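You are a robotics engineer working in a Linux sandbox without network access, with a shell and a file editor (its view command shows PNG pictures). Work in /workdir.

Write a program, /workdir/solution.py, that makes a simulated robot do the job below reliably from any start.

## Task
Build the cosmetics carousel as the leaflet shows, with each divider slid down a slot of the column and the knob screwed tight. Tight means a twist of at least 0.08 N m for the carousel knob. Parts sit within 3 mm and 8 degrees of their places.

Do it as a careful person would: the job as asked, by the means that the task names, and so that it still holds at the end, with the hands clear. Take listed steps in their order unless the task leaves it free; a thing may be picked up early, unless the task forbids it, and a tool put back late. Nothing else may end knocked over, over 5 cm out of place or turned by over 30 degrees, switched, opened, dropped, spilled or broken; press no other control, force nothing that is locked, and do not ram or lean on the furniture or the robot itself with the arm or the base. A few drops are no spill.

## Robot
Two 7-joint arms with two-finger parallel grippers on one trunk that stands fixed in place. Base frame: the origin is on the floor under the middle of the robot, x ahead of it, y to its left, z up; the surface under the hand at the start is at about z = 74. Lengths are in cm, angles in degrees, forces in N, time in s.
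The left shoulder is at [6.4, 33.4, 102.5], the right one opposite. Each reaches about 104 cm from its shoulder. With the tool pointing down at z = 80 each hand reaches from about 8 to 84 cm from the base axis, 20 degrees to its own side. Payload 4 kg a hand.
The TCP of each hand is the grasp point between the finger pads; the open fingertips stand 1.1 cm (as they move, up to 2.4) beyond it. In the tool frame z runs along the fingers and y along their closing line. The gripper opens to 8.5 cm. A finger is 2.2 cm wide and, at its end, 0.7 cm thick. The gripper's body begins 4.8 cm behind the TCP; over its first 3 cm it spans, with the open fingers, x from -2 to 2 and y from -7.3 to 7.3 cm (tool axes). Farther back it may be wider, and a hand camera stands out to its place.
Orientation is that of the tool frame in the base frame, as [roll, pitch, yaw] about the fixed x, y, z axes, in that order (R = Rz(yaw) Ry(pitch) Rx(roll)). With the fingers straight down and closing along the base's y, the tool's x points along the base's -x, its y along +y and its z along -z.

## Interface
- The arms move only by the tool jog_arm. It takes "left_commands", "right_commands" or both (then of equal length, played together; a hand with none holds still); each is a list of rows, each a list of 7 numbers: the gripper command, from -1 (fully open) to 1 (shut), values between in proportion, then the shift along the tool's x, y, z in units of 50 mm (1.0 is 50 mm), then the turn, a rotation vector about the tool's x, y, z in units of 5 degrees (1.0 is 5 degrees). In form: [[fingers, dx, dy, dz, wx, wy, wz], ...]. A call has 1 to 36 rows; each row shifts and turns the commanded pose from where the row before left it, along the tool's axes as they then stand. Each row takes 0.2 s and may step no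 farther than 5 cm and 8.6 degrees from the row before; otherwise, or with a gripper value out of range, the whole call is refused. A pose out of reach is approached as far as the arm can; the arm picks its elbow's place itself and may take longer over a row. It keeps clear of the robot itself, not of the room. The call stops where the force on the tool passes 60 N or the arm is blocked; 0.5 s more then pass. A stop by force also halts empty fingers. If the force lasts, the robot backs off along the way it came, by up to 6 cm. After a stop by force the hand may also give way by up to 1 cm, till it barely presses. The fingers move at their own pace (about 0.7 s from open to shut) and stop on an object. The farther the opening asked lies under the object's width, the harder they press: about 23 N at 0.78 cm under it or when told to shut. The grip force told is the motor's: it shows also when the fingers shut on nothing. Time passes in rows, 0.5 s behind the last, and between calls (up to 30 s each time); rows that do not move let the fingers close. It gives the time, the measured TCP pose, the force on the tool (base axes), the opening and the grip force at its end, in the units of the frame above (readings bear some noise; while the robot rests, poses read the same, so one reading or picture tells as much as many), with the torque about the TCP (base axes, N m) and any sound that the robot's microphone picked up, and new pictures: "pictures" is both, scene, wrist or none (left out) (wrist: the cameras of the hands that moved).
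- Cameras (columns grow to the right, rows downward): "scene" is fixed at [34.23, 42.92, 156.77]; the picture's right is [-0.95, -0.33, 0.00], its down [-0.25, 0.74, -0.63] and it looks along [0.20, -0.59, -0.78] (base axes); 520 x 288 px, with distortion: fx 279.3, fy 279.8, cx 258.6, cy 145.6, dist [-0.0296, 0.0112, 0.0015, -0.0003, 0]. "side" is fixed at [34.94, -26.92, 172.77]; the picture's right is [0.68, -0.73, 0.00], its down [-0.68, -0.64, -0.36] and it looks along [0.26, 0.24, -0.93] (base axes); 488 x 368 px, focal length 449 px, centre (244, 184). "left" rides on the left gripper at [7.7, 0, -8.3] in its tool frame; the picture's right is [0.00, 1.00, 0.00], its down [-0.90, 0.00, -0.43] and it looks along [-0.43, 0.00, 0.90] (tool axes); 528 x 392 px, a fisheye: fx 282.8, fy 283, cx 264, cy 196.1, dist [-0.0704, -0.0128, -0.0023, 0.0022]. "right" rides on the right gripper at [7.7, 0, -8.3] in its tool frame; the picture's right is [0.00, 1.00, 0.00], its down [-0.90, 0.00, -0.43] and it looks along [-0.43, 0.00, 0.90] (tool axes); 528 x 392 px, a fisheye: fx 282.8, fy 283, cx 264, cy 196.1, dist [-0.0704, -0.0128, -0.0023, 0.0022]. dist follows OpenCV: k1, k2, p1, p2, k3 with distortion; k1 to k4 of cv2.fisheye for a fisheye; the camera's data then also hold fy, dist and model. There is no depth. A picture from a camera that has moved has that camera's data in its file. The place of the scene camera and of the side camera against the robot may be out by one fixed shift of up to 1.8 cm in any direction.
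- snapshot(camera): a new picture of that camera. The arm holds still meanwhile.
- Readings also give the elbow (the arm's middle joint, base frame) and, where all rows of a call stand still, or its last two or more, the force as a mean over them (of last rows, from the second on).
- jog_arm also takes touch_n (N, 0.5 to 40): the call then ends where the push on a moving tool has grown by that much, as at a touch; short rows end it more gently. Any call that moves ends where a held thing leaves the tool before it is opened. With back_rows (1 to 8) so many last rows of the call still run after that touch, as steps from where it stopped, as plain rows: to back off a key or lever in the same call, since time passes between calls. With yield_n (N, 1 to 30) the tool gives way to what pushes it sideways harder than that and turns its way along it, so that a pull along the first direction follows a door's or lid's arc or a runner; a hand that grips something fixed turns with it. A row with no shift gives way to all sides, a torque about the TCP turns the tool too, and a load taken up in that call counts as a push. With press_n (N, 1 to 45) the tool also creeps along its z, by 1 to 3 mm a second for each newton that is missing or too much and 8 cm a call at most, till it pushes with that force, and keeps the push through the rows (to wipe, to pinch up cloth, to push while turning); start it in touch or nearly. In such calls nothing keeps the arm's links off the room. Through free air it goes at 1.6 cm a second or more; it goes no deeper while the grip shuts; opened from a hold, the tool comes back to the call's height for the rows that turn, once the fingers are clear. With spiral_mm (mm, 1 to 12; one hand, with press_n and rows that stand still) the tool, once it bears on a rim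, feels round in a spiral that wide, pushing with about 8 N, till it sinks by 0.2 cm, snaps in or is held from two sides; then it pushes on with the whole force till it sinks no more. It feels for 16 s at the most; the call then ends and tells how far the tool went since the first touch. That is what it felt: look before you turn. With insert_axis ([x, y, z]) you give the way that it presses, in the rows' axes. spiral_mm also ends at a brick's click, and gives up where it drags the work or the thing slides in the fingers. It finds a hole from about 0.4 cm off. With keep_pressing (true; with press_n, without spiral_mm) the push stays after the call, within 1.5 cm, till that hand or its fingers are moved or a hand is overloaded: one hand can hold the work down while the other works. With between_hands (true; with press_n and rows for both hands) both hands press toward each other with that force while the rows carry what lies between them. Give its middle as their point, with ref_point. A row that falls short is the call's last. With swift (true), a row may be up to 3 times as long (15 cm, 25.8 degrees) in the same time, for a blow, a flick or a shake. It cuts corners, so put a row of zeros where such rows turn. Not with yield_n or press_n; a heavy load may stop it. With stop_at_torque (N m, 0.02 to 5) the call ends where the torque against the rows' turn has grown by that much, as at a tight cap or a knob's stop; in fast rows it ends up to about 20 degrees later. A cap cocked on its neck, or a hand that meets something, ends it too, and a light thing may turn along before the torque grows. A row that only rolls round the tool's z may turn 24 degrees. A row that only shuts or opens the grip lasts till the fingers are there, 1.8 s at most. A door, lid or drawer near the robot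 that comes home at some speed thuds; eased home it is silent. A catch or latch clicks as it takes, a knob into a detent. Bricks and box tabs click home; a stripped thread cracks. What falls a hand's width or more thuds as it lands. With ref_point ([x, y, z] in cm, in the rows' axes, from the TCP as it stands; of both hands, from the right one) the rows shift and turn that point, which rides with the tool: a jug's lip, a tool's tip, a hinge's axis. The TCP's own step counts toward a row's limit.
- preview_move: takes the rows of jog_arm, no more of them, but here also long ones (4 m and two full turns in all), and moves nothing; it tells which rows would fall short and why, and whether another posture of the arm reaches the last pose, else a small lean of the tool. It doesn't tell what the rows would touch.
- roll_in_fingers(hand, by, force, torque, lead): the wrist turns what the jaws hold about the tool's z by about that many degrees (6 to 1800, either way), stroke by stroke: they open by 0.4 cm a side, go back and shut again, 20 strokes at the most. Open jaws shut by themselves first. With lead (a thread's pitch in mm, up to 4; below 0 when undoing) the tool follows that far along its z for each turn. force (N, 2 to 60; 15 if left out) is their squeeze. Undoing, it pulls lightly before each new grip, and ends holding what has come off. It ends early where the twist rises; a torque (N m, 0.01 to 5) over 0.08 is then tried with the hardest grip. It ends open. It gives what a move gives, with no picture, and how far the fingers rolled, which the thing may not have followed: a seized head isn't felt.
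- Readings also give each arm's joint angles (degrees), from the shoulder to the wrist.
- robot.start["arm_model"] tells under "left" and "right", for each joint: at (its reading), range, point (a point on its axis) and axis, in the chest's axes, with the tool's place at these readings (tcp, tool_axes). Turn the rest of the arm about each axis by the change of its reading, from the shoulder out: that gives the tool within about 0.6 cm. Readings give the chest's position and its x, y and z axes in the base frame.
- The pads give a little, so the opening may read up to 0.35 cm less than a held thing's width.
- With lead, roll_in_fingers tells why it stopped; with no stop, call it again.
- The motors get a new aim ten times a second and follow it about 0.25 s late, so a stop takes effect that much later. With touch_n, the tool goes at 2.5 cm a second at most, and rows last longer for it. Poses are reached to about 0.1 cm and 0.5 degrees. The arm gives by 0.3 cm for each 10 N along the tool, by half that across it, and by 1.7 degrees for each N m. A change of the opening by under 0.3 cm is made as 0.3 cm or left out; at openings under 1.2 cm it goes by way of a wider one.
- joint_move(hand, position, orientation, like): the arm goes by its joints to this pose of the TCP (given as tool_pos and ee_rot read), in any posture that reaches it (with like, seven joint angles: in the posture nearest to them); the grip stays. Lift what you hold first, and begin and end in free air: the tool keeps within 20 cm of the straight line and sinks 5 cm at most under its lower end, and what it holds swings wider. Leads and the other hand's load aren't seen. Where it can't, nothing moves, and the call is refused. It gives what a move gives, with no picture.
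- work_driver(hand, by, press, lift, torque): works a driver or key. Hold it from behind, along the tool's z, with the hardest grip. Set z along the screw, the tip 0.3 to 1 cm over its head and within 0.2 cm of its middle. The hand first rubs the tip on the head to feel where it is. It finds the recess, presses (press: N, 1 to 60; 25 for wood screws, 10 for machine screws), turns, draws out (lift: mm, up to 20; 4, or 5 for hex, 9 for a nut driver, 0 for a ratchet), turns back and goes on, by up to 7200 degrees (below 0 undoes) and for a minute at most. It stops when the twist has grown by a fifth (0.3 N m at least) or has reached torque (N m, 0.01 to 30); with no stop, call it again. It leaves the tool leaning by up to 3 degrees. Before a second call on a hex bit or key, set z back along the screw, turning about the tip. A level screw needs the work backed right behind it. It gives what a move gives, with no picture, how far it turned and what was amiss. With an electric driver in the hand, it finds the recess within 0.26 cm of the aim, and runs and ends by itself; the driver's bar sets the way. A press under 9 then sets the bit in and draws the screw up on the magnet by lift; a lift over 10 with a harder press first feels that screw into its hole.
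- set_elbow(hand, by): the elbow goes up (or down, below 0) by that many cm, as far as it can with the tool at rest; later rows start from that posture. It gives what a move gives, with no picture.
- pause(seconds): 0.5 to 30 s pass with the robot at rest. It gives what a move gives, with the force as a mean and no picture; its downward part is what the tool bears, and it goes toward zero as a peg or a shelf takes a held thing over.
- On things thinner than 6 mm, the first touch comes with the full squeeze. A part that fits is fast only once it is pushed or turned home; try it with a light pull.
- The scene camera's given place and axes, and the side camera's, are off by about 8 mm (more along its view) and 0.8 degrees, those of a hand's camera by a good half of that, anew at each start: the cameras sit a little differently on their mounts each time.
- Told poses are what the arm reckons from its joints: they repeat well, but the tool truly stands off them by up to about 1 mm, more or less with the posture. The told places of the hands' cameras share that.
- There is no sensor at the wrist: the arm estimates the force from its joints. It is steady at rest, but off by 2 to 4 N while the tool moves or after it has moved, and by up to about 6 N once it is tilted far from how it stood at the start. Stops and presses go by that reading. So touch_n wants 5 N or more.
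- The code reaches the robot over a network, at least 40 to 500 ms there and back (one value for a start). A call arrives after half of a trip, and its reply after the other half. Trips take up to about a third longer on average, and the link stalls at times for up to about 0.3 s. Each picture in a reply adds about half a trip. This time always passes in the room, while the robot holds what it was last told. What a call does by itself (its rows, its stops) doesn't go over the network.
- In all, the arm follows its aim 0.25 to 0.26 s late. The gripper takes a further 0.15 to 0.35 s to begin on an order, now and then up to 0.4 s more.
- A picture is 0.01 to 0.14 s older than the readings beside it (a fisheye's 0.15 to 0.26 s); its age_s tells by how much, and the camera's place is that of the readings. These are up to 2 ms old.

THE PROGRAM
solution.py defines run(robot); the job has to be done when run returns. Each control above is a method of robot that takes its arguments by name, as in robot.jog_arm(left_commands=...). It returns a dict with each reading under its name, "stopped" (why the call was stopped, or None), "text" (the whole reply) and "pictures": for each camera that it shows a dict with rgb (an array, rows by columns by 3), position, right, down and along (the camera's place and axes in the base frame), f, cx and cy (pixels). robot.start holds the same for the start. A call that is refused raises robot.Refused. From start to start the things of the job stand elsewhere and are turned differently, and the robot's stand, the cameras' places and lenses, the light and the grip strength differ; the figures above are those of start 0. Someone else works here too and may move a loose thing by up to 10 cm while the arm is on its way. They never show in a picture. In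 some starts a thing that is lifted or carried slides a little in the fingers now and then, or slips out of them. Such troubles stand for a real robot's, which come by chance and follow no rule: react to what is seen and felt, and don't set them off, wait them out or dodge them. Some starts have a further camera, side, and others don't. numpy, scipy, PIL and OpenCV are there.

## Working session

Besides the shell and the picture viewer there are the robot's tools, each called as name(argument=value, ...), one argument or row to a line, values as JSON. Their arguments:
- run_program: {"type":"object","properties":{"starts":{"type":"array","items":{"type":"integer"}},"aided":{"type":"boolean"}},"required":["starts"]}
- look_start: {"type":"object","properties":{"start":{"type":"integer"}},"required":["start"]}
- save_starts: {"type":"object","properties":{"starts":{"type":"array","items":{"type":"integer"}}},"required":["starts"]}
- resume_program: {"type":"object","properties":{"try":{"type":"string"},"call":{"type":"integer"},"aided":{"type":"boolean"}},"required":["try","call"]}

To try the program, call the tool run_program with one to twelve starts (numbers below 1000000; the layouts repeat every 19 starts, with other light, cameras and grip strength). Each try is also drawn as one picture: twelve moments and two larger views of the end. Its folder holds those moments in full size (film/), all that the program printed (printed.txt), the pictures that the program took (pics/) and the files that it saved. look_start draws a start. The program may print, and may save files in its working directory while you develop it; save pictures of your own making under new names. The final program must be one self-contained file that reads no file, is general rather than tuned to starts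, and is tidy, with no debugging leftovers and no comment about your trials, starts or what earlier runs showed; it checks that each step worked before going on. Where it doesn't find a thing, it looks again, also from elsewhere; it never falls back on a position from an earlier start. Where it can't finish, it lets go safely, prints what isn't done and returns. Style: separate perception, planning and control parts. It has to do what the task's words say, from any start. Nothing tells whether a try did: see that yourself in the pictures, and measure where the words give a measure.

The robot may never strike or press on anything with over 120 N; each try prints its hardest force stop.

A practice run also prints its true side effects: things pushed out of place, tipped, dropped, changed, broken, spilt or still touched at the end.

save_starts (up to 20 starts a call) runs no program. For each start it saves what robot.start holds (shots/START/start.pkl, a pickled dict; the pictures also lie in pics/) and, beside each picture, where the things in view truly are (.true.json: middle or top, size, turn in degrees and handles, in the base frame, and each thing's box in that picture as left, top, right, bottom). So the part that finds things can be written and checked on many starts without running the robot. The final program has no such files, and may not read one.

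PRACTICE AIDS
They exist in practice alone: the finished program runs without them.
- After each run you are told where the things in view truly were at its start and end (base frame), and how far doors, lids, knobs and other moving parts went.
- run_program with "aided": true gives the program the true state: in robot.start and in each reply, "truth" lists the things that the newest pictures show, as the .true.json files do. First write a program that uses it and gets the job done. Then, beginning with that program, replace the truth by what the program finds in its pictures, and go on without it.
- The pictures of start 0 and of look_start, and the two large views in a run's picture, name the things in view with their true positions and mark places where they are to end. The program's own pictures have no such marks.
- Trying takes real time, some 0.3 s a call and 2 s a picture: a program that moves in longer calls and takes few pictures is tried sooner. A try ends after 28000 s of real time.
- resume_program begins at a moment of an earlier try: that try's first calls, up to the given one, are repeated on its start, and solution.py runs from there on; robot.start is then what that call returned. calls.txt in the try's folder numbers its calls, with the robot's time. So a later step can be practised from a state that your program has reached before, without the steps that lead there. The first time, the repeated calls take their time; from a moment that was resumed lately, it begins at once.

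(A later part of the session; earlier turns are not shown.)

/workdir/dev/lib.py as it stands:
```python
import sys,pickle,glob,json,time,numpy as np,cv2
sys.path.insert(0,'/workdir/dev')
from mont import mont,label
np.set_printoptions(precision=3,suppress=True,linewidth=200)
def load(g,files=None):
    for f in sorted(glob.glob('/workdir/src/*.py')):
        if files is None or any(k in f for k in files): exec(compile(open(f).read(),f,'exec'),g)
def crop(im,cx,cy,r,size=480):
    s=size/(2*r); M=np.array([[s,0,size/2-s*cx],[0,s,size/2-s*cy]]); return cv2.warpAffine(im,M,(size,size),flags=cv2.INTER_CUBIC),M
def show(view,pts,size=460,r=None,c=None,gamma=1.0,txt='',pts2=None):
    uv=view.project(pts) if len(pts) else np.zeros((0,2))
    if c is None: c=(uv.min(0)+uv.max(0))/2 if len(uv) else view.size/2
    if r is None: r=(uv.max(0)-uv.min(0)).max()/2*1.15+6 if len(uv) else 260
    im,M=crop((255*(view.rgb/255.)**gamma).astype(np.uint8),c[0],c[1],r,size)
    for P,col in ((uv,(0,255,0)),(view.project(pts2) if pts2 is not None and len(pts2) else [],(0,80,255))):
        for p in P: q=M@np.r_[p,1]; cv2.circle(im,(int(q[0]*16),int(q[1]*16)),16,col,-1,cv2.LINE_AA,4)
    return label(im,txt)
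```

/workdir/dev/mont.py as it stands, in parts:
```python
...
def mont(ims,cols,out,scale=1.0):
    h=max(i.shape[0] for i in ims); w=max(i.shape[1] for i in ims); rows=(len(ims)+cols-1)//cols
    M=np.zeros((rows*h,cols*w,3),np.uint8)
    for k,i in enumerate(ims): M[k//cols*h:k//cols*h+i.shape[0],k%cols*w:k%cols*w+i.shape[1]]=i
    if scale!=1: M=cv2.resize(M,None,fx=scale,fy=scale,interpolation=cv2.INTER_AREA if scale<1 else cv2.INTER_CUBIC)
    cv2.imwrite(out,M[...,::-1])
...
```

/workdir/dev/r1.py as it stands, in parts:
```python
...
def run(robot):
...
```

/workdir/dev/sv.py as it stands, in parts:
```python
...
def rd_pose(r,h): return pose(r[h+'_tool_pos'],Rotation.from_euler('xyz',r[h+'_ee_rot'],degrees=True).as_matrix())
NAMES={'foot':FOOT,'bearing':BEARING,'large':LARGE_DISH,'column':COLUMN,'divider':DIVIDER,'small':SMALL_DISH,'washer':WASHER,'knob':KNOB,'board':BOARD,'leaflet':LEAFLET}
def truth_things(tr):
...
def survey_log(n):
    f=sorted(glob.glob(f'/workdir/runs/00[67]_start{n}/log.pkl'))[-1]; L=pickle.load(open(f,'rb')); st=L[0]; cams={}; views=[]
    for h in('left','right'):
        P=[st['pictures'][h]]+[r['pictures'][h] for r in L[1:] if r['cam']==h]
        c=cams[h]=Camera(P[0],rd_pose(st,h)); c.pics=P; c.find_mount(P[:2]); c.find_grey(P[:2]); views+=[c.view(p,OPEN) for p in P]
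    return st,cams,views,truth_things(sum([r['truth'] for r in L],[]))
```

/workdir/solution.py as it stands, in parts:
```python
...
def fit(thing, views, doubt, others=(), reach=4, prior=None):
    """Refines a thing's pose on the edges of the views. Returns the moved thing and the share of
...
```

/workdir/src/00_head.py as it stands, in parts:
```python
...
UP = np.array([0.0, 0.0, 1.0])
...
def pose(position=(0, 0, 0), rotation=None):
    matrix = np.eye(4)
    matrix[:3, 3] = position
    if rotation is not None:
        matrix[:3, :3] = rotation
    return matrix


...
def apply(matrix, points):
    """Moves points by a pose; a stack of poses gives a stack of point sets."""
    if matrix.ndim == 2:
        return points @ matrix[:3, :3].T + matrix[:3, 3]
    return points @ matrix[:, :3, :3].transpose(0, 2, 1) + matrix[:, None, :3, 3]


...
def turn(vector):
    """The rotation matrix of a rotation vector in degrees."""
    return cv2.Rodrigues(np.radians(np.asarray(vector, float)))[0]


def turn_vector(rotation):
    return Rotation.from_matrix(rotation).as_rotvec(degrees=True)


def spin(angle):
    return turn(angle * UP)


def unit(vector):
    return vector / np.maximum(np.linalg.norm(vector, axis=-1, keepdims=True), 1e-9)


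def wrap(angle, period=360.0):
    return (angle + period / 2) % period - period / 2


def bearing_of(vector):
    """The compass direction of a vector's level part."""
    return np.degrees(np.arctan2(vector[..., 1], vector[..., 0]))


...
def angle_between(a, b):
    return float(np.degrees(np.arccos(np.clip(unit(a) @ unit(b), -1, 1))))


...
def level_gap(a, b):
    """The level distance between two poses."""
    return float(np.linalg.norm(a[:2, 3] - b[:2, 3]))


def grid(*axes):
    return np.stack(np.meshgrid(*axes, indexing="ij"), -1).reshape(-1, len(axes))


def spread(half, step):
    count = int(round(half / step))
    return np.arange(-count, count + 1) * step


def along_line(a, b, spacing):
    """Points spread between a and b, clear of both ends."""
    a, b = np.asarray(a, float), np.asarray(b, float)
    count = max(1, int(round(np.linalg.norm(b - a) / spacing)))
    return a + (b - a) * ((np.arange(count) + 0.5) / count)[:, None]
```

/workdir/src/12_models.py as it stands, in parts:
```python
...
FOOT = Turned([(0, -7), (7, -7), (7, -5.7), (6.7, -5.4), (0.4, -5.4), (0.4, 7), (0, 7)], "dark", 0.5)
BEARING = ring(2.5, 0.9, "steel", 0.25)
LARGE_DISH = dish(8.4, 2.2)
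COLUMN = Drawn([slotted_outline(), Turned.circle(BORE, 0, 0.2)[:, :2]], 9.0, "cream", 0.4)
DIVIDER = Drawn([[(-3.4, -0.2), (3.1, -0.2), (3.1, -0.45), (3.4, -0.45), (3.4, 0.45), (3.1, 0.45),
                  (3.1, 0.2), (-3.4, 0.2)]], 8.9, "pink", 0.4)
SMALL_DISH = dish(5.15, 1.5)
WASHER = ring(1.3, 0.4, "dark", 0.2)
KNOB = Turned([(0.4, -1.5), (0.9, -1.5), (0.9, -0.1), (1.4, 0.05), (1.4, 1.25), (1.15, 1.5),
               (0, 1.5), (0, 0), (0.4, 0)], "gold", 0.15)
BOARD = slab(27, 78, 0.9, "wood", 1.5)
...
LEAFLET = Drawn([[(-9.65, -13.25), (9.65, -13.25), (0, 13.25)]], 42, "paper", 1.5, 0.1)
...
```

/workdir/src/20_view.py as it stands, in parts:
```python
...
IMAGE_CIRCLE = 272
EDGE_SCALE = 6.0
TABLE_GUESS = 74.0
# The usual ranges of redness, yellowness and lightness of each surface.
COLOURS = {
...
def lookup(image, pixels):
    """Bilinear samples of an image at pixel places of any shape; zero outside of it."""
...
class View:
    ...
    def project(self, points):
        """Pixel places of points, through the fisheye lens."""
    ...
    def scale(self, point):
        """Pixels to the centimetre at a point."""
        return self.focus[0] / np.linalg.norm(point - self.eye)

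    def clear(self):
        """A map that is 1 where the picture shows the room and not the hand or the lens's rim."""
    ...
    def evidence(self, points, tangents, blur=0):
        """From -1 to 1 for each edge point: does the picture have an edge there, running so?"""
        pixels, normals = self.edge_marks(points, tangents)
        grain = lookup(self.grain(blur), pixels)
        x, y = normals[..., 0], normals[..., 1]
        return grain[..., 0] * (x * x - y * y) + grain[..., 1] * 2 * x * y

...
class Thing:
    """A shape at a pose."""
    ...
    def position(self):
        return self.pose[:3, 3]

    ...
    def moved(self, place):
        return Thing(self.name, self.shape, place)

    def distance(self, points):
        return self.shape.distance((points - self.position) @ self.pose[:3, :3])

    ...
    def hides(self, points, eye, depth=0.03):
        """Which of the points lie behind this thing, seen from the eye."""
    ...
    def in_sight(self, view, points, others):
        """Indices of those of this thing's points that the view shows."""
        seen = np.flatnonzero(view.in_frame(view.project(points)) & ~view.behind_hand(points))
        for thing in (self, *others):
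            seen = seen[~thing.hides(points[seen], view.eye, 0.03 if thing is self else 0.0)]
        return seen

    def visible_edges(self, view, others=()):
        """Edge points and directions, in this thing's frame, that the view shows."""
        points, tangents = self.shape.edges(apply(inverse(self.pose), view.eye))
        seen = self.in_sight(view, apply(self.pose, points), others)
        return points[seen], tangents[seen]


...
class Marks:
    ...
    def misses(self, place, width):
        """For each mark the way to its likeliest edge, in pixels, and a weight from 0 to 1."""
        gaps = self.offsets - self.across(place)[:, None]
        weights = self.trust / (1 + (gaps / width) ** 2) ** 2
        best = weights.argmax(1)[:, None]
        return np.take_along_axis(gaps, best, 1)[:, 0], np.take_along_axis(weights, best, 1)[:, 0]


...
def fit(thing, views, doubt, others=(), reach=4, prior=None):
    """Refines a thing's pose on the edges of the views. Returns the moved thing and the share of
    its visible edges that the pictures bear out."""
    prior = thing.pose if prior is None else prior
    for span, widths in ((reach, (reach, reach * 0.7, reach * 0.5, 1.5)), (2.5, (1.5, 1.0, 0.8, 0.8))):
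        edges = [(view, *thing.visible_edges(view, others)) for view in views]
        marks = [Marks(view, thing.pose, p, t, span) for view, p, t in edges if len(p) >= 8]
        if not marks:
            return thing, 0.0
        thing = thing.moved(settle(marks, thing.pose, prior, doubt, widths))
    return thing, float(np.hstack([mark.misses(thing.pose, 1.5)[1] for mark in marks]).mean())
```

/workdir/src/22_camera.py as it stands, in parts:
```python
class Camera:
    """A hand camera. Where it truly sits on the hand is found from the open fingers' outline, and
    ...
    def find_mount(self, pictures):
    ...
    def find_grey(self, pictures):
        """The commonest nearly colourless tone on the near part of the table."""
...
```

```bash
cd /workdir && cat > src/24_search.py <<'E'
# ==================================================================================================
# Perception: finding things
# ==================================================================================================

# The ways in which each shape may rest: a tilt about its x, and the headings to try with it.
RESTS = {
    FOOT: [(0, [0])],
    BEARING: [(0, [0])],
    WASHER: [(0, [0])],
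    LARGE_DISH: [(0, [0]), (180, [0])],
    SMALL_DISH: [(0, [0]), (180, [0])],
    COLUMN: [(0, range(0, 90, 15)), (90, range(0, 180, 15))]
    + [(tilt, range(0, 360, 20)) for tilt in (25, 45, 65)],
    DIVIDER: [(0, range(0, 360, 15)), (90, range(0, 360, 15))],
    KNOB: [(0, [0]), (180, [0]), (73, range(0, 360, 30)), (90, range(15, 360, 30))],
    BOARD: [(0, range(-24, 25, 4))],
    LEAFLET: [(90, range(-24, 25, 4))],
}
JITTER = np.vstack([np.zeros(6), np.random.default_rng(1).normal(size=(160, 6))])


def thinned(points, count):
    """At most so many of the rows, evenly spread."""
    return points[np.random.default_rng(0).permutation(len(points))[:count]]


@functools.lru_cache(maxsize=None)
def halo(shape, gap):
    """Points that hover about the gap off a shape's surface."""
    cloud = np.random.default_rng(2).uniform(-1, 1, (30000, 3)) * (shape.half + 1.5 * gap)
    return cloud[np.abs(shape.distance(cloud) - gap) < 0.35 * gap][:400]


class Volume:
    """A block of space in cells, and where each of the views shows them."""

    def __init__(self, views, low, high, cell):
        self.views, self.low, self.cell = views, np.asarray(low, float), cell
        axes = [np.arange(a, b, cell) for a, b in zip(low, high)]
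        self.points = grid(*axes).reshape(*map(len, axes), 3)
        self.pixels = [view.project(self.points).astype(np.float32) for view in views]

    def tally(self, colour, explained=()):
        """For each cell: how many views show it in the colour, and how many show it at all."""
        coloured, shown = 0, 0
        for view, pixels in zip(self.views, self.pixels):
            mask = view.clear().copy()
            for thing in explained:
                cv2.fillConvexPoly(mask, cv2.convexHull(view.project(thing.skin()).astype(np.int32)), 0)
            both = lookup(np.dstack([mask * view.likeness(colour), mask]), pixels)
            coloured, shown = coloured + both[..., 0], shown + both[..., 1]
        return coloured, shown

    def match(self, share, offsets):
        """The mean share at offsets (level ones, and heights), for each place of the floor plan."""
        cells = np.round((offsets - [0, 0, self.low[2]]) / self.cell).astype(int)
        cells = cells[(cells[:, 2] >= 0) & (cells[:, 2] < share.shape[0])]
        total = np.zeros(share.shape[1:], np.float32)
        for x, y, z in cells:
            to, of = (tuple(slice(max(s * d, 0), max(n + min(s * d, 0), 0)) for d, n in zip((x, y), total.shape))
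                      for s in (-1, 1))
            total[to] += share[z][of]
        return total / max(len(cells), 1)

    def guesses(self, shape, levels, others, count):
        """The likeliest poses of a shape by colour alone, resting on one of the levels."""
        coloured, shown = self.tally(shape.colour, [o for o in others if o.shape.colour == shape.colour])
        share = coloured / (shown + 0.3)
        for other in others:
            if other.shape is LEAFLET:
                share[other.distance(self.points) < 0] = 0
        share = np.ascontiguousarray(share.transpose(2, 0, 1))
        found = []
        for tilt, headings in RESTS[shape]:
            for angle, level in itertools.product(headings, levels):
                rotation = spin(angle) @ turn([tilt, 0, 0])
                skin = shape.skin @ rotation.T
                lift = (level - skin[:, 2].min()) * UP
                outer = halo(shape, 1.6) @ rotation.T
                outer = outer[outer[:, 2] < skin[:, 2].max()]
                top = self.points[0, 0, -1, 2]
                inner, outer = (thinned(p[(p[:, 2] < top) & (p[:, 2] >= level)], 60)
                                for p in (skin + lift, outer + lift))
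                score = self.match(share, inner) - 0.6 * self.match(share, outer)
                peaks = np.argwhere((score == ndimage.maximum_filter(score, 5)) & (score > 0.4 * score.max()))
                found += [(score[i, j], tilt, pose(self.points[i, j, 0] * [1, 1, 0] + lift, rotation))
                          for i, j in peaks if score[i, j] > 0.08]
        found.sort(key=lambda guess: -guess[0])
        kept = []
        for score, tilt, place in found:
            alike = [p for t, p in kept if t == tilt and level_gap(p, place) < 2.5]
            if score > 0.55 * found[0][0] and len(kept) < count and len(alike) < 2 and all(
                    abs(np.linalg.norm(turn_vector(p[:3, :3].T @ place[:3, :3]))) > 100 for p in alike):
                kept.append((tilt, place))
        return [place for _, place in kept]


def best_views(thing, views, others, count):
    """Those of the views that show a thing best."""
    points = thinned(thing.skin(), 60)
    worth = [lookup(view.clear(), view.project(points)).mean() ** 2 * view.scale(thing.position)
             * (1 - any(other.hides(thing.position[None], view.eye)[0] for other in others) * 0.7)
             for view in views]
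    return [views[i] for i in np.argsort(worth)[::-1][:count] if worth[i] > 0.3 * max(worth)]


def scan(thing, views, doubt, others=()):
    """Moves a thing to the pose near by whose edges the views bear out best, from coarse to fine."""
    edges = [(view, thinned(np.hstack(thing.visible_edges(view, others)), 140)) for view in views]
    place, way = thing.pose, max(doubt[:3])
    for size in (1.0, 0.6, 0.35, 0.2):
        steps = JITTER * doubt * size
        places = np.tile(place, (len(steps), 1, 1))
        places[:, :3, 3] += steps[:, :3]
        places[:, :3, :3] = Rotation.from_rotvec(steps[:, 3:], degrees=True).as_matrix() @ place[:3, :3]
        score = np.zeros(len(steps))
        for view, marks in edges:
            blur = 2 ** int(np.clip(np.round(np.log2(0.45 * size * way * view.scale(thing.position))), 0, 3))
            if len(marks):
                tangents = marks[:, 3:] @ places[:, :3, :3].transpose(0, 2, 1)
                score += view.evidence(apply(places, marks[:, :3]), tangents, blur).sum(1)
        place = places[score.argmax()]
    return thing.moved(place)


def tint(thing, views, others=()):
    """How much better a thing's colour fills its outline than the surroundings, up to 1."""
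    inside, outside = [[0.0]], [[0.0]]
    for view in views:
        likeness = view.likeness(thing.shape.colour)
        points = thinned(thing.skin(), 200)
        inside.append(lookup(likeness, view.project(points[thing.in_sight(view, points, others)])))
        points = apply(thing.pose, halo(thing.shape, 0.5))
        pixels = view.project(points)
        beside = ~thing.hides(points + 2 * thing.shape.radius * unit(points - view.eye), view.eye, -0.2)
        outside.append(lookup(likeness, pixels[beside & (lookup(view.clear(), pixels) > 0.5)]))
    return float(np.hstack(inside).mean() - 0.6 * np.hstack(outside).mean())


def rest_doubt(thing):
    """How far a guess by colour may be off."""
    slanted = 10 < angle_between(thing.axis, UP) < 80
    tilt = 9 if slanted else 4 if thing.shape in (LARGE_DISH, SMALL_DISH, KNOB) else 1
    twist = 2 if thing.shape in (BOARD, LEAFLET) else 12 if thing.shape is KNOB else 7
    return np.array([0.6, 0.6, 0.45, tilt, tilt, twist])


def identify(name, shape, places, views, others):
    """Fits a shape from each of the guessed places; returns the best thing and its score."""
    best, best_score = None, 0.0
    for place in places:
        thing = Thing(name, shape, place)
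        near = [o for o in others if o.distance(thing.position) < 20]
        chosen = best_views(thing, views, near, 4)
        doubt = rest_doubt(thing)
        thing, support = fit(scan(thing, chosen, doubt, near), chosen, doubt, near, prior=place)
        score = support * np.sqrt(max(tint(thing, chosen, near), 0))
        if score > best_score and all(o.distance(thing.skin()).min() > -0.8 for o in near):
            best, best_score = thing, score
    return best, best_score


E
cat > dev/t3.py <<'E'
from sv import *
def err(t,T):
    c=[x for x in T if x.shape is t.shape]
    if not c: return '?'
    x=min(c,key=lambda x:np.linalg.norm(x.position-t.position)); d=t.position-x.position
    tl=angle_between(t.axis,UP); tl=min(tl,180-tl) if t.shape is COLUMN else tl
    y=0 if t.shape.round or x.tilt else wrap(bearing_of(t.pose[:3,0])-bearing_of(x.pose[:3,0]),90 if t.shape is COLUMN else 360)
    if t.shape is LEAFLET: tl-=90
    bad=np.linalg.norm(d)>.5 or abs(tl-x.tilt)>6 or abs(y)>6
    return ('!!' if bad else '')+f'{np.linalg.norm(d):.2f}'+(f' t{tl:.0f}/{x.tilt} y{y:.0f}' if bad or x.tilt else '')
for n in eval(sys.argv[1]):
    st,cams,views,T=survey_log(n); t0=time.time(); out=[]
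    V=Volume(views,(28,-66,74.4),(108,66,84),0.75); known=[]
    for name in ('board','leaflet','foot','large','small','divider','divider','divider','divider','bearing','column','knob','washer'):
        sh=NAMES[name]; G=V.guesses(sh,[74 if name in('board','leaflet') else 74.6],known,8)
        t,sc=identify(name,sh,G,views,known)
        if t: known.append(t)
        out.append(f"{name[:3]} {len(G)} {sc:.2f} {err(t,T) if t else '!!none'}")
    print(n,round(time.time()-t0),' | '.join(out),flush=True)
E
(python3 dev/t3.py "range(19,29)" > /tmp/a1 & python3 dev/t3.py "range(29,38)" > /tmp/a2; wait); cat /tmp/a1 /tmp/a2
```

```text
19 7 boa 8 0.51 0.19 | lea 8 0.33 !!1.09 t-1/0 y-1 | foo 4 0.49 0.23 | lar 2 0.52 0.38 | sma 2 0.57 0.23 | div 8 0.52 0.18 | div 8 0.51 0.20 | div 8 0.49 0.02 | div 8 0.42 !!0.35 t3/0 y180 | bea 8 0.23 !!51.79 t0/0 y0 | col 8 0.45 0.18 t89/90 y0 | kno 7 0.58 0.16 | was 8 0.33 !!103.58 t0/0 y0
20 6 boa 8 0.52 0.17 | lea 8 0.19 !!0.63 t-0/0 y-9 | foo 7 0.49 0.04 | lar 3 0.51 0.16 | sma 2 0.56 0.09 | div 8 0.56 0.09 | div 8 0.37 !!69.88 t92/0 y-89 | div 8 0.60 0.07 | div 8 0.65 0.09 | bea 8 0.20 !!36.35 t0/0 y0 | col 8 0.53 0.12 | kno 6 0.41 0.15 | was 8 0.22 !!88.92 t0/0 y0
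21 6 boa 8 0.49 0.17 | lea 8 0.14 !!1.62 t-1/0 y5 | foo 6 0.50 0.23 | lar 2 0.47 0.24 | sma 2 0.52 0.20 | div 8 0.54 0.22 | div 8 0.52 0.29 | div 8 0.52 0.30 | div 8 0.51 0.26 | bea 8 0.49 0.13 | col 8 0.52 0.12 | kno 8 0.47 0.18 | was 8 0.30 !!50.27 t0/0 y0
22 8 boa 8 0.49 0.30 | lea 8 0.30 !!0.66 t-1/0 y0 | foo 5 0.45 0.24 | lar 3 0.46 !!0.74 t176/0 y0 | sma 2 0.55 0.25 | div 8 0.62 0.22 | div 8 0.59 0.23 | div 8 0.56 0.14 | div 8 0.52 0.27 | bea 8 0.50 0.20 | col 8 0.48 0.21 | kno 6 0.39 !!0.68 t4/0 y0 | was 8 0.27 !!50.50 t0/0 y0
23 8 boa 8 0.46 0.25 | lea 8 0.40 !!0.53 t-1/0 y-0 | foo 2 0.52 0.12 | lar 2 0.56 0.23 | sma 2 0.63 0.13 | div 8 0.56 0.07 | div 8 0.53 0.14 | div 8 0.57 0.09 | div 8 0.51 0.21 | bea 8 0.51 0.15 | col 8 0.60 0.11 | kno 6 0.56 0.16 | was 8 0.31 !!54.28 t0/0 y0
24 7 boa 8 0.48 0.24 | lea 8 0.28 !!3.29 t-0/0 y4 | foo 7 0.50 0.14 | lar 2 0.65 0.07 t3/4 y0 | sma 2 0.63 0.20 | div 8 0.61 0.05 | div 8 0.60 0.08 | div 8 0.55 0.02 | div 8 0.54 0.10 | bea 8 0.49 0.07 | col 8 0.60 0.15 | kno 6 0.39 0.43 t88/90 y0 | was 8 0.26 !!35.64 t0/0 y0
25 7 boa 8 0.44 0.19 | lea 8 0.33 0.44 | foo 2 0.47 0.04 | lar 2 0.40 !!0.69 t178/0 y0 | sma 2 0.58 0.12 | div 8 0.54 0.48 | div 8 0.53 0.40 | div 8 0.47 0.20 | div 8 0.44 0.13 | bea 8 0.41 0.08 | col 8 0.49 0.12 | kno 6 0.45 0.10 | was 8 0.23 !!49.91 t0/0 y0
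26 7 boa 8 0.47 0.14 | lea 8 0.34 !!0.63 t-1/0 y-0 | foo 1 0.51 0.20 | lar 4 0.44 !!0.41 t179/0 y0 | sma 3 0.59 0.17 | div 8 0.53 0.24 | div 8 0.55 0.15 | div 8 0.53 0.10 | div 8 0.52 0.19 | bea 8 0.21 !!45.77 t0/0 y0 | col 8 0.49 0.12 t89/90 y0 | kno 8 0.45 0.15 | was 8 0.50 0.12
27 6 boa 8 0.47 0.29 | lea 8 0.25 !!1.49 t1/0 y0 | foo 2 0.41 0.28 | lar 2 0.52 0.44 t5/5 y0 | sma 2 0.54 !!0.49 t178/0 y0 | div 8 0.46 0.17 | div 8 0.50 0.07 | div 8 0.52 0.12 | div 8 0.45 0.16 | bea 8 0.45 0.35 | col 8 0.24 !!1.23 t27/0 y-34 | kno 6 0.43 0.20 | was 8 0.24 !!51.29 t0/0 y0
28 7 boa 8 0.44 0.14 | lea 8 0.22 !!0.71 t1/0 y0 | foo 4 0.51 0.10 | lar 2 0.47 0.14 | sma 2 0.58 0.09 | div 8 0.58 0.16 | div 8 0.56 0.07 | div 8 0.52 0.10 | div 8 0.60 0.07 | bea 8 0.45 0.21 | col 8 0.53 0.07 | kno 6 0.45 0.19 t177/180 y0 | was 8 0.30 !!101.01 t0/0 y0
29 7 boa 8 0.49 0.34 | lea 8 0.35 !!0.87 t1/0 y0 | foo 5 0.48 0.14 | lar 2 0.49 !!0.76 t178/0 y0 | sma 4 0.41 0.19 t3/6 y0 | div 8 0.48 0.13 | div 8 0.46 0.10 | div 8 0.45 0.24 | div 8 0.42 0.47 | bea 8 0.49 0.21 | col 8 0.31 !!0.27 t5/39 y0 | kno 6 0.48 0.29 | was 8 0.35 !!105.14 t0/0 y0
30 7 boa 8 0.52 0.11 | lea 8 0.33 !!1.22 t-1/0 y0 | foo 4 0.42 0.36 | lar 2 0.46 !!0.78 t179/0 y0 | sma 2 0.59 0.18 t6/8 y0 | div 8 0.56 0.10 | div 8 0.58 0.23 | div 8 0.52 0.24 | div 8 0.54 0.09 | bea 8 0.46 0.34 | col 8 0.45 0.13 | kno 6 0.48 0.20 | was 8 0.29 !!53.52 t0/0 y0
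31 6 boa 8 0.54 0.17 | lea 8 0.35 0.50 | foo 1 0.49 0.16 | lar 2 0.51 0.24 | sma 2 0.58 0.21 | div 8 0.58 0.29 | div 8 0.54 0.29 | div 8 0.54 0.16 | div 8 0.53 0.18 | bea 8 0.42 0.26 | col 8 0.52 0.13 | kno 8 0.38 0.13 | was 8 0.27 !!48.82 t0/0 y0
32 7 boa 8 0.50 0.19 | lea 8 0.34 0.43 | foo 3 0.46 0.11 | lar 2 0.54 0.28 | sma 3 0.59 0.22 t4/6 y0 | div 8 0.53 0.09 | div 8 0.56 0.20 | div 8 0.53 0.12 | div 8 0.50 0.17 | bea 8 0.45 0.11 | col 8 0.57 0.05 | kno 6 0.29 !!0.63 t178/73 y0 | was 8 0.25 !!92.53 t0/0 y0
33 7 boa 8 0.49 0.11 | lea 8 0.34 !!0.69 t-1/0 y-0 | foo 3 0.49 0.10 | lar 2 0.47 0.15 | sma 2 0.60 0.04 | div 8 0.62 0.06 | div 8 0.60 0.21 | div 8 0.58 0.24 | div 8 0.57 0.18 | bea 8 0.42 0.10 | col 8 0.51 0.08 | kno 6 0.46 0.15 t178/180 y0 | was 7 0.48 0.07
34 7 boa 8 0.45 0.11 | lea 8 0.37 0.46 | foo 4 0.46 0.08 | lar 2 0.45 0.29 t4/5 y0 | sma 2 0.58 !!0.38 t178/0 y0 | div 8 0.51 0.15 | div 8 0.51 0.23 | div 8 0.43 0.12 | div 8 0.51 0.09 | bea 8 0.48 0.16 | col 8 0.61 0.23 | kno 6 0.38 !!0.17 t9/0 y0 | was 8 0.21 !!36.26 t0/0 y0
35 7 boa 8 0.52 0.16 | lea 8 0.30 !!0.72 t2/0 y1 | foo 5 0.48 0.09 | lar 3 0.44 0.28 | sma 2 0.57 0.07 | div 8 0.61 0.04 | div 8 0.56 0.20 | div 8 0.62 0.24 | div 8 0.52 0.34 | bea 8 0.39 0.19 | col 8 0.55 0.23 | kno 6 0.42 0.25 | was 8 0.24 !!58.19 t0/0 y0
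36 7 boa 8 0.48 0.16 | lea 8 0.33 0.41 | foo 4 0.45 0.14 | lar 3 0.56 0.10 | sma 2 0.60 0.09 | div 8 0.47 !!0.11 t1/0 y180 | div 8 0.45 !!0.23 t2/0 y-180 | div 8 0.58 0.10 | div 8 0.51 0.09 | bea 8 0.46 0.20 | col 8 0.65 0.18 | kno 6 0.44 0.30 | was 8 0.26 !!50.83 t0/0 y0
37 7 boa 8 0.52 0.21 | lea 8 0.37 !!0.74 t-1/0 y0 | foo 4 0.49 0.12 | lar 2 0.45 !!1.54 t173/0 y0 | sma 2 0.60 0.18 t5/7 y0 | div 8 0.53 0.05 | div 8 0.30 !!70.06 t91/0 y-89 | div 8 0.43 !!0.26 t2/0 y180 | div 8 0.51 0.14 | bea 8 0.52 0.14 | col 8 0.31 !!0.56 t1/0 y-15 | kno 6 0.46 0.14 | was 8 0.30 !!50.55 t0/0 y0
```

```bash
cd /workdir && python3 - <<'E'
s=open('/workdir/src/20_view.py').read()
s=s.replace('''Returns the moved thing and the share of
    its visible edges that the pictures bear out."""''','''Returns the moved thing and its support:
    how much of its edges the pictures bear out beyond chance, about 0.5 for a clear sight."""''')
s=s.replace('''    return thing, float(np.hstack([mark.misses(thing.pose, 1.5)[1] for mark in marks]).mean())''',
'''    weights = np.hstack([mark.misses(thing.pose, 1.5)[1] for mark in marks])
    usual = 0.25 * len(thing.shape.points) * len(marks)
    return thing, float(2 * np.sum(weights - CHANCE) / (len(weights) + usual))''')
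s=s.replace("EDGE_SCALE = 6.0\n","EDGE_SCALE = 6.0\nCHANCE = 0.22\n")
open('/workdir/src/20_view.py','w').write(s)
s=open('/workdir/src/24_search.py').read()
s=s.replace("(shown + 0.3)","(shown + 1.0)").replace("- 0.6 * self.match","- 1.2 * self.match").replace("score > 0.4 * score.max()","score > 0.3 * score.max()").replace("> 0.08]","> 0.03]").replace("score > 0.55 * found[0][0]","score > 0.4 * found[0][0]")
open('/workdir/src/24_search.py','w').write(s)
s=open('/workdir/dev/t3.py').read()
s=s.replace("        if t: known.append(t)","        if t: known.append(t)\n        if name=='leaflet': b=known[0].position; V=Volume(views,(b[0]-36,b[1]-54,74.4),(b[0]+30,b[1]+54,84),0.75)\n        tp=[x for x in T if x.shape is sh]; rank=[i for i,g in enumerate(G) if any(level_gap(g,x.pose)<2 for x in tp)]")
s=s.replace("{len(G)} {sc","{rank[0] if rank else '-'} {sc").replace("bad=np.linalg.norm(d)>.5","bad=np.linalg.norm(d)>(1.2 if t.shape is LEAFLET else .6)")
open('/workdir/dev/t3.py','w').write(s)
E
cat > dev/p2.sh <<'E'
(python3 $1 "range(19,29)" $2 > /tmp/a1 2>&1 & python3 $1 "range(29,38)" $2 > /tmp/a2 2>&1; wait); cat /tmp/a1 /tmp/a2
E
sh dev/p2.sh dev/t3.py
```

```text
19 8 boa 0 0.47 0.19 | lea - 0.06 !!2.83 t-2/0 y1 | foo 0 0.52 0.24 | lar 0 0.50 0.37 | sma 0 0.54 0.23 | div 3 0.46 0.17 | div 2 0.54 0.25 | div 2 0.50 0.20 | div 2 0.44 0.02 | bea 0 0.48 0.13 | col 0 0.33 0.18 t89/90 y0 | kno 0 0.54 0.16 | was 0 0.50 0.18
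20 7 boa 0 0.49 0.17 | lea - 0.02 !!44.14 t2/0 y0 | foo 0 0.54 0.04 | lar 0 0.49 0.18 | sma 0 0.57 0.08 | div 2 0.53 0.10 | div 2 0.64 0.09 | div 2 0.56 0.07 | div 2 0.45 0.10 | bea 0 0.44 0.16 | col 0 0.44 0.18 | kno 0 0.36 !!0.21 t9/0 y0 | was 0 0.47 0.11
21 7 boa - 0.24 !!7.21 t0/0 y-0 | lea - 0.02 !!41.89 t1/0 y-4 | foo 0 0.55 0.23 | lar 0 0.43 0.22 | sma 0 0.52 0.22 | div 4 0.44 0.29 | div 4 0.50 0.22 | div 3 0.46 0.26 | div 3 0.44 0.30 | bea 0 0.45 0.15 | col 0 0.42 0.11 | kno 0 0.45 0.18 | was 0 0.47 0.18
22 7 boa 0 0.42 0.30 | lea 1 0.06 !!11.80 t2/0 y1 | foo 0 0.46 0.24 | lar 0 0.42 0.09 | sma 0 0.52 0.28 | div 2 0.61 0.22 | div 2 0.55 0.23 | div 2 0.53 0.13 | div 4 0.47 0.35 | bea 0 0.47 0.20 | col 0 0.36 0.20 | kno 0 0.35 !!0.68 t5/0 y0 | was 0 0.52 0.36
23 7 boa 0 0.41 0.25 | lea - 0.00 !!none | foo 0 0.57 0.13 | lar 0 0.55 0.22 | sma 0 0.63 0.14 | div 2 0.53 0.07 | div 2 0.51 0.04 | div 2 0.50 0.11 | div 2 0.48 0.14 | bea 0 0.51 0.14 | col 2 0.53 0.12 | kno 0 0.55 0.16 | was 0 0.48 0.10
24 7 boa 0 0.41 0.24 | lea 7 0.03 !!13.36 t0/0 y29 | foo 0 0.58 0.12 | lar 0 0.66 0.09 t3/4 y0 | sma 0 0.65 0.23 | div 2 0.58 0.09 | div 2 0.60 0.11 | div 2 0.49 0.05 | div 2 0.47 0.16 | bea 0 0.51 0.09 | col 4 0.52 0.15 | kno 0 0.38 0.33 t90/90 y0 | was 0 0.49 0.10
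25 7 boa 1 0.37 0.19 | lea 3 0.19 !!1.26 t-0/0 y-0 | foo 0 0.56 0.09 | lar 0 0.37 0.11 | sma 0 0.59 0.11 | div 3 0.40 0.15 | div 2 0.47 0.48 | div 2 0.46 0.39 | div 2 0.43 0.09 | bea 0 0.39 0.08 | col 0 0.39 0.12 | kno 0 0.40 0.10 | was 0 0.40 0.31
26 7 boa 0 0.43 0.14 | lea 1 0.03 !!14.61 t1/0 y1 | foo 0 0.58 0.20 | lar 0 0.44 0.09 | sma 0 0.62 0.17 | div 2 0.46 0.19 | div 4 0.50 0.10 | div 2 0.54 0.14 | div 3 0.52 0.18 | bea 0 0.46 0.13 | col 4 0.37 0.12 t89/90 y0 | kno 0 0.45 0.15 | was 0 0.50 0.13
27 6 boa 0 0.37 0.29 | lea 2 0.02 !!2.86 t0/0 y25 | foo 0 0.41 0.28 | lar 0 0.47 0.45 t5/5 y0 | sma 0 0.49 0.02 | div 2 0.45 0.10 | div 2 0.43 0.06 | div 2 0.38 0.10 | div 2 0.36 0.15 | bea 0 0.43 0.34 | col 3 0.35 0.32 | kno 0 0.35 !!0.37 t6/0 y0 | was 0 0.45 0.12
28 7 boa 0 0.33 0.14 | lea 7 0.10 0.71 | foo 0 0.55 0.12 | lar 0 0.44 0.14 | sma 0 0.57 0.09 | div 2 0.53 0.16 | div 2 0.51 0.06 | div 3 0.58 0.07 | div 4 0.50 0.10 | bea 0 0.45 0.21 | col 0 0.42 0.06 | kno 0 0.45 0.19 t177/180 y0 | was 0 0.50 0.19
29 7 boa 0 0.40 0.34 | lea 2 0.20 0.87 | foo 0 0.50 0.17 | lar 0 0.43 0.25 | sma 0 0.32 0.17 t4/6 y0 | div 2 0.40 0.12 | div 2 0.40 0.20 | div 2 0.37 0.25 | div 2 0.31 0.47 | bea 0 0.46 0.21 | col 0 0.11 !!0.38 t5/39 y0 | kno 0 0.44 0.30 | was 0 0.49 0.19
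30 7 boa 0 0.47 0.11 | lea - 0.02 !!2.32 t1/0 y22 | foo 0 0.41 0.35 | lar 0 0.35 0.36 | sma 0 0.58 0.19 t6/8 y0 | div 2 0.50 0.10 | div 2 0.53 0.10 | div 2 0.54 0.24 | div 2 0.45 0.25 | bea 0 0.43 0.37 | col 2 0.39 0.15 | kno 0 0.44 0.18 | was 0 0.42 0.23
31 7 boa 0 0.49 0.17 | lea 4 0.20 !!1.55 t1/0 y1 | foo 0 0.55 0.19 | lar 0 0.48 0.27 | sma 0 0.57 0.20 | div 2 0.52 0.28 | div 2 0.48 0.16 | div 2 0.44 0.25 | div 2 0.42 !!0.66 t1/0 y-0 | bea 0 0.40 0.24 | col 0 0.40 0.13 | kno 0 0.36 0.16 | was 0 0.44 0.20
32 7 boa 0 0.45 0.19 | lea - 0.00 !!14.06 t-1/0 y-4 | foo 0 0.53 0.07 | lar 0 0.49 0.15 | sma 0 0.58 0.22 t4/6 y0 | div 2 0.50 0.18 | div 2 0.49 0.11 | div 2 0.49 0.12 | div 3 0.41 0.17 | bea 0 0.43 0.11 | col 3 0.46 0.04 | kno 0 0.31 !!0.37 t80/73 y0 | was 0 0.49 0.18
33 7 boa 0 0.39 0.11 | lea 4 0.19 0.69 | foo 0 0.52 0.10 | lar 0 0.42 0.15 | sma 0 0.60 0.04 | div 2 0.59 0.06 | div 2 0.54 0.20 | div 2 0.53 0.13 | div 4 0.49 0.19 | bea 0 0.41 0.09 | col 0 0.41 0.08 | kno 0 0.45 0.15 t178/180 y0 | was 0 0.47 0.05
34 6 boa 1 0.37 0.11 | lea 0 0.21 0.46 | foo 0 0.48 0.15 | lar 0 0.39 0.27 t4/5 y0 | sma 0 0.52 0.18 | div 2 0.42 0.08 | div 2 0.44 0.15 | div 2 0.44 0.23 | div 2 0.33 0.10 | bea 0 0.44 0.16 | col 1 0.49 0.23 | kno 0 0.34 !!0.19 t9/0 y0 | was 0 0.51 0.12
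35 6 boa 0 0.46 0.16 | lea - 0.04 !!11.21 t1/0 y1 | foo - 0.53 0.12 | lar 0 0.39 0.17 | sma 0 0.56 0.07 | div 2 0.57 0.03 | div 2 0.57 0.28 | div 2 0.51 0.11 | div 2 0.49 0.20 | bea 0 0.35 0.15 | col 4 0.12 !!0.88 t3/0 y-26 | kno 0 0.41 0.24 | was 0 0.38 0.54
36 7 boa 1 0.42 0.16 | lea - 0.12 !!11.60 t-0/0 y-0 | foo 0 0.54 0.06 | lar 0 0.54 0.11 | sma 0 0.61 0.09 | div 2 0.50 0.08 | div 2 0.46 0.06 | div 2 0.56 0.10 | div 2 0.45 0.08 | bea 0 0.42 0.19 | col 0 0.49 0.10 | kno 0 0.42 0.29 | was 0 0.53 0.15
37 6 boa 1 0.47 0.21 | lea - 0.01 !!32.34 t1/0 y1 | foo 0 0.58 0.14 | lar 0 0.44 0.03 | sma 0 0.59 0.18 t5/7 y0 | div 2 0.47 0.04 | div 2 0.48 0.11 | div 2 0.49 0.11 | div 2 0.47 0.14 | bea 0 0.54 0.13 | col 4 0.42 0.14 | kno 0 0.42 0.18 | was 0 0.48 0.17
```

```bash
cd /workdir && python3 - <<'E'
s=open('/workdir/src/24_search.py').read()
s=s.replace("(p[:, 2] >= level)], 60)","(p[:, 2] >= level)], 120)").replace("- 1.2 * self.match","- (1.2 if shape.radius < 15 else 0.6) * self.match")
s=s.replace("len(alike) < 2 and all(\n                    abs(np.linalg.norm(turn_vector(p[:3, :3].T @ place[:3, :3]))) > 100 for p in alike)","len(alike) < 3 and all(\n                    np.linalg.norm(turn_vector(p[:3, :3].T @ place[:3, :3])) > 22 for p in alike)")
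s=s.replace("[:400]","[:1000]").replace("points = apply(thing.pose, halo(thing.shape, 0.5))","points = apply(thing.pose, halo(thing.shape, 0.5)[:300])")
s=s.replace("thinned(np.hstack(thing.visible_edges(view, others)), 140)","np.hstack(thing.visible_edges(view, others, 260))")
s=s.replace('''        place = places[score.argmax()]
    return thing.moved(place)''','''        place = places[score.argmax()]
    return thing.moved(place), score.max() / (sum(len(marks) for _, marks in edges) + 100)''')
s=s.replace('''from coarse to fine."""''','''from coarse to fine.
    Returns it with the mean evidence of its edges."""''')
a=s.index("def identify(")
s=s[:a]+'''def identify(name, shape, places, views, others):
    """Fits a shape from each of the guessed places; returns the best thing and its score."""
    rough = []
    for place in places:
        thing = Thing(name, shape, place)
        near = [other for other in others if other.distance(thing.position) < 12]
        chosen = best_views(thing, views, near, 4)
        rough.append((*scan(thing, chosen[:3], rest_doubt(thing), near), thing, chosen, near))
    best, best_score = None, 0.0
    for thing, _, guess, chosen, near in sorted(rough, key=lambda entry: -entry[1])[:5]:
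        thing, support = fit(thing, chosen, rest_doubt(guess), near, prior=guess.pose)
        score = support * np.sqrt(max(tint(thing, chosen, near), 0))
        if score > best_score and all(o.distance(thing.skin()).min() > -0.9 for o in near):
            best, best_score = thing, score
    return best, best_score


'''
a=s.index("def thinned("); b=s.index("@functools.lru_cache(maxsize=None)\ndef halo")
th=s[a:b]; s=s[:a]+s[b:]
open('/workdir/src/24_search.py','w').write(s)
h=open('/workdir/src/00_head.py').read().replace("def along_line(",th+"def along_line("); open('/workdir/src/00_head.py','w').write(h)
s=open('/workdir/src/20_view.py').read()
s=s.replace('''    def visible_edges(self, view, others=()):''','''    def visible_edges(self, view, others=(), most=None):''').replace('''        seen = self.in_sight(view, apply(self.pose, points), others)
        return points[seen], tangents[seen]''','''        some = thinned(np.arange(len(points)), most)
        seen = some[self.in_sight(view, apply(self.pose, points[some]), others)]
        return points[seen], tangents[seen]''')
open('/workdir/src/20_view.py','w').write(s)
s=open('/workdir/dev/t3.py').read()
s=s.replace("(108,66,84),0.75); known","(112,66,76),0.75); known").replace("known,8)","known,24 if name=='column' else 8)")
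s=s.replace("out.append(f\"","if not t or '!!' in err(t,T) or sc<.3 or name in 'column board': out.append(f\"")
open('/workdir/dev/t3.py','w').write(s)
E
sh dev/p2.sh dev/t3.py
```

```text
19 6 boa 0 0.46 0.19 | lea - 0.23 !!1.71 t-1/0 y-0 | div 5 0.26 !!69.94 t92/0 y-89 | col 5 0.33 0.16 t90/90 y0
20 6 boa 0 0.48 0.17 | lea 0 0.18 0.58 | col 0 0.44 0.12 | kno 0 0.36 !!0.21 t9/0 y0
21 6 boa 0 0.44 0.17 | lea 0 0.13 1.04 | col 0 0.42 0.12
22 6 boa 0 0.32 0.32 | lea - 0.15 0.83 | col 0 0.38 0.22
23 6 boa 0 0.41 0.26 | lea 0 0.24 0.78 | col 0 0.52 0.11
24 6 boa 0 0.42 0.23 | lea - 0.16 !!1.25 t-2/0 y-1 | col 0 0.52 0.15
25 6 boa 0 0.37 0.19 | lea 0 0.20 !!1.31 t-0/0 y-0 | col 0 0.42 0.11
26 7 boa 0 0.43 0.14 | lea 0 0.18 !!1.30 t-1/0 y-0 | div 6 0.34 !!0.09 t1/0 y178 | col 8 0.37 0.12 t89/90 y0
27 6 boa 0 0.38 0.25 | lea 0 0.11 !!1.26 t0/0 y0 | col 0 0.35 0.34
28 6 boa 0 0.33 0.14 | lea 0 0.18 0.90 | col 0 0.44 0.06
29 6 boa 0 0.41 0.31 | lea 0 0.25 !!1.66 t-2/0 y-1 | col 0 0.41 0.28 t39/39 y0
30 6 boa 0 0.47 0.11 | lea 3 0.19 0.95 | div 7 0.25 !!70.24 t91/0 y-87 | col 0 0.39 0.16
31 6 boa 0 0.49 0.17 | lea 6 0.19 !!1.24 t-0/0 y0 | col 0 0.40 0.13
32 6 boa 0 0.45 0.19 | lea 0 0.15 1.09 | div 6 0.32 !!0.15 t2/0 y-179 | col 0 0.47 0.04 | kno 0 0.22 !!0.63 t178/73 y0
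33 6 boa 0 0.50 0.09 | lea 2 0.20 0.97 | col 0 0.42 0.08
34 6 boa 0 0.37 0.09 | lea 0 0.22 1.05 | col 0 0.50 0.22 | kno 0 0.34 !!0.18 t9/0 y0
35 5 boa 0 0.45 0.16 | lea 0 0.14 0.87 | col 0 0.43 0.22
36 6 boa 0 0.42 0.16 | lea 1 0.19 0.91 | col 0 0.51 0.16
37 6 boa 0 0.46 0.21 | lea - 0.17 0.95 | col 0 0.42 0.14
```

```bash
cd /workdir && python3 - <<'E'
s=open('/workdir/src/24_search.py').read()
s=s.replace('''            alike = [p for t, p in kept if t == tilt and level_gap(p, place) < 2.5]
            if score > 0.4 * found[0][0] and len(kept) < count and''','''            same = [p for t, p in kept if t == tilt]
            alike = [p for p in same if level_gap(p, place) < 2.5]
            if score > 0.4 * found[0][0] and len(same) < count and''')
open('/workdir/src/24_search.py','w').write(s)
E
cat > dev/t4.py <<'E'
from sv import *
def old_views(run,h):
    s=int(run.split('start')[1]); st=pickle.load(open(f'shots/{s}/start.pkl','rb')); L=[r for r in pickle.load(open(f'runs/{run}/log.pkl','rb'))]
    c=Camera(st['pictures'][h],rd_pose(st,h)); P=[st['pictures'][h]]+[r['pictures'][h] for r in L if r['cam']==h and r.get('state',{}).get(h+'_grip_width',8.5)>8.4][:3]
    c.find_mount(P); c.find_grey(P[:1]); V={}
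    for i,r in enumerate(L):
        if r['cam']==h: v=V[i]=c.view(r['pictures'][h],float(np.clip(r.get('state',{}).get(h+'_grip_width',8.5),0,8.5))); v.T=truth_things(r['truth']); v.tag=r['tag']; v.cam=c; v.pic=r['pictures'][h]
    return V
if __name__=='__main__':
  ims=[]
  for n,i in((29,3),(34,7)):
    st,cams,views,T=survey_log(n); t=[x for x in T if x.name=='leaflet'][0]; v=views[i]; ims.append(show(v,apply(t.pose,t.visible_edges(v)[0]),520,r=170,c=(300,100)))
  for run,h,idx in(('003_start13','right',(3,4,5)),('003_start14','right',(3,4,5)),('005_start7','right',(0,))):
    V=old_views(run,h); k=[x for v in V.values() for x in v.T if x.name=='knob'][0]; vs=[V[i] for i in idx]
    Vol=Volume(vs,k.position-[4,4,1],k.position+[4,4,3],.4); G=Vol.guesses(KNOB,[74],[],3)
    for g in G:
        t,sc=identify('k',KNOB,[g],vs,[]); print(run,round(sc,2),t and (round(angle_between(t.axis,UP)),t.position-k.position))
    t,sc=identify('k',KNOB,G,vs,[])
    for v in vs: ims.append(show(v,apply(t.pose,t.visible_edges(v)[0]),520,r=2.3*v.scale(t.position),gamma=.7))
  mont(ims,3,'v/a.png',.9)
E
python3 dev/t4.py
```

```text
003_start13 0.05 (177, array([ 0.115, -0.522, -0.632]))
003_start13 0.07 (91, array([-0.434, -1.393,  0.083]))
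003_start13 0.08 (83, array([-0.562, -1.248, -0.26 ]))
003_start13 0.08 (90, array([-0.533, -0.928,  0.394]))
003_start13 0.12 (91, array([-0.441, -0.614, -0.085]))
003_start13 0.24 (83, array([-0.361, -0.121, -0.241]))
003_start13 0.08 (91, array([0.045, 0.256, 0.297]))
003_start13 0.1 (3, array([-0.546, -0.797,  0.055]))
003_start14 0.59 (180, array([-0.057,  0.089, -0.247]))
003_start14 0.05 (78, array([-0.085, -0.295,  0.296]))
003_start14 0.11 (60, array([ 0.71 ,  0.155, -0.877]))
003_start14 0.0 None
003_start14 0.2 (33, array([ 0.241, -0.234, -0.713]))
003_start14 0.17 (37, array([ 0.409, -0.046, -0.576]))
003_start14 0.38 (1, array([-0.025,  0.094, -1.605]))
003_start14 0.09 (83, array([ 0.719,  0.2  , -0.656]))
005_start7 0.06 (166, array([-0.283, -0.051,  0.52 ]))
005_start7 0.42 (1, array([-0.057, -0.059, -0.174]))
005_start7 0.13 (66, array([-1.155,  0.267, -0.435]))
005_start7 0.25 (48, array([-1.146,  0.229, -0.855]))
005_start7 0.1 (73, array([-1.235,  0.154, -0.308]))
005_start7 0.16 (94, array([ 0.21 , -0.028,  0.141]))
005_start7 0.07 (85, array([-1.045,  0.175,  0.201]))
005_start7 0.02 (86, array([-1.23 ,  0.377, -0.049]))
```

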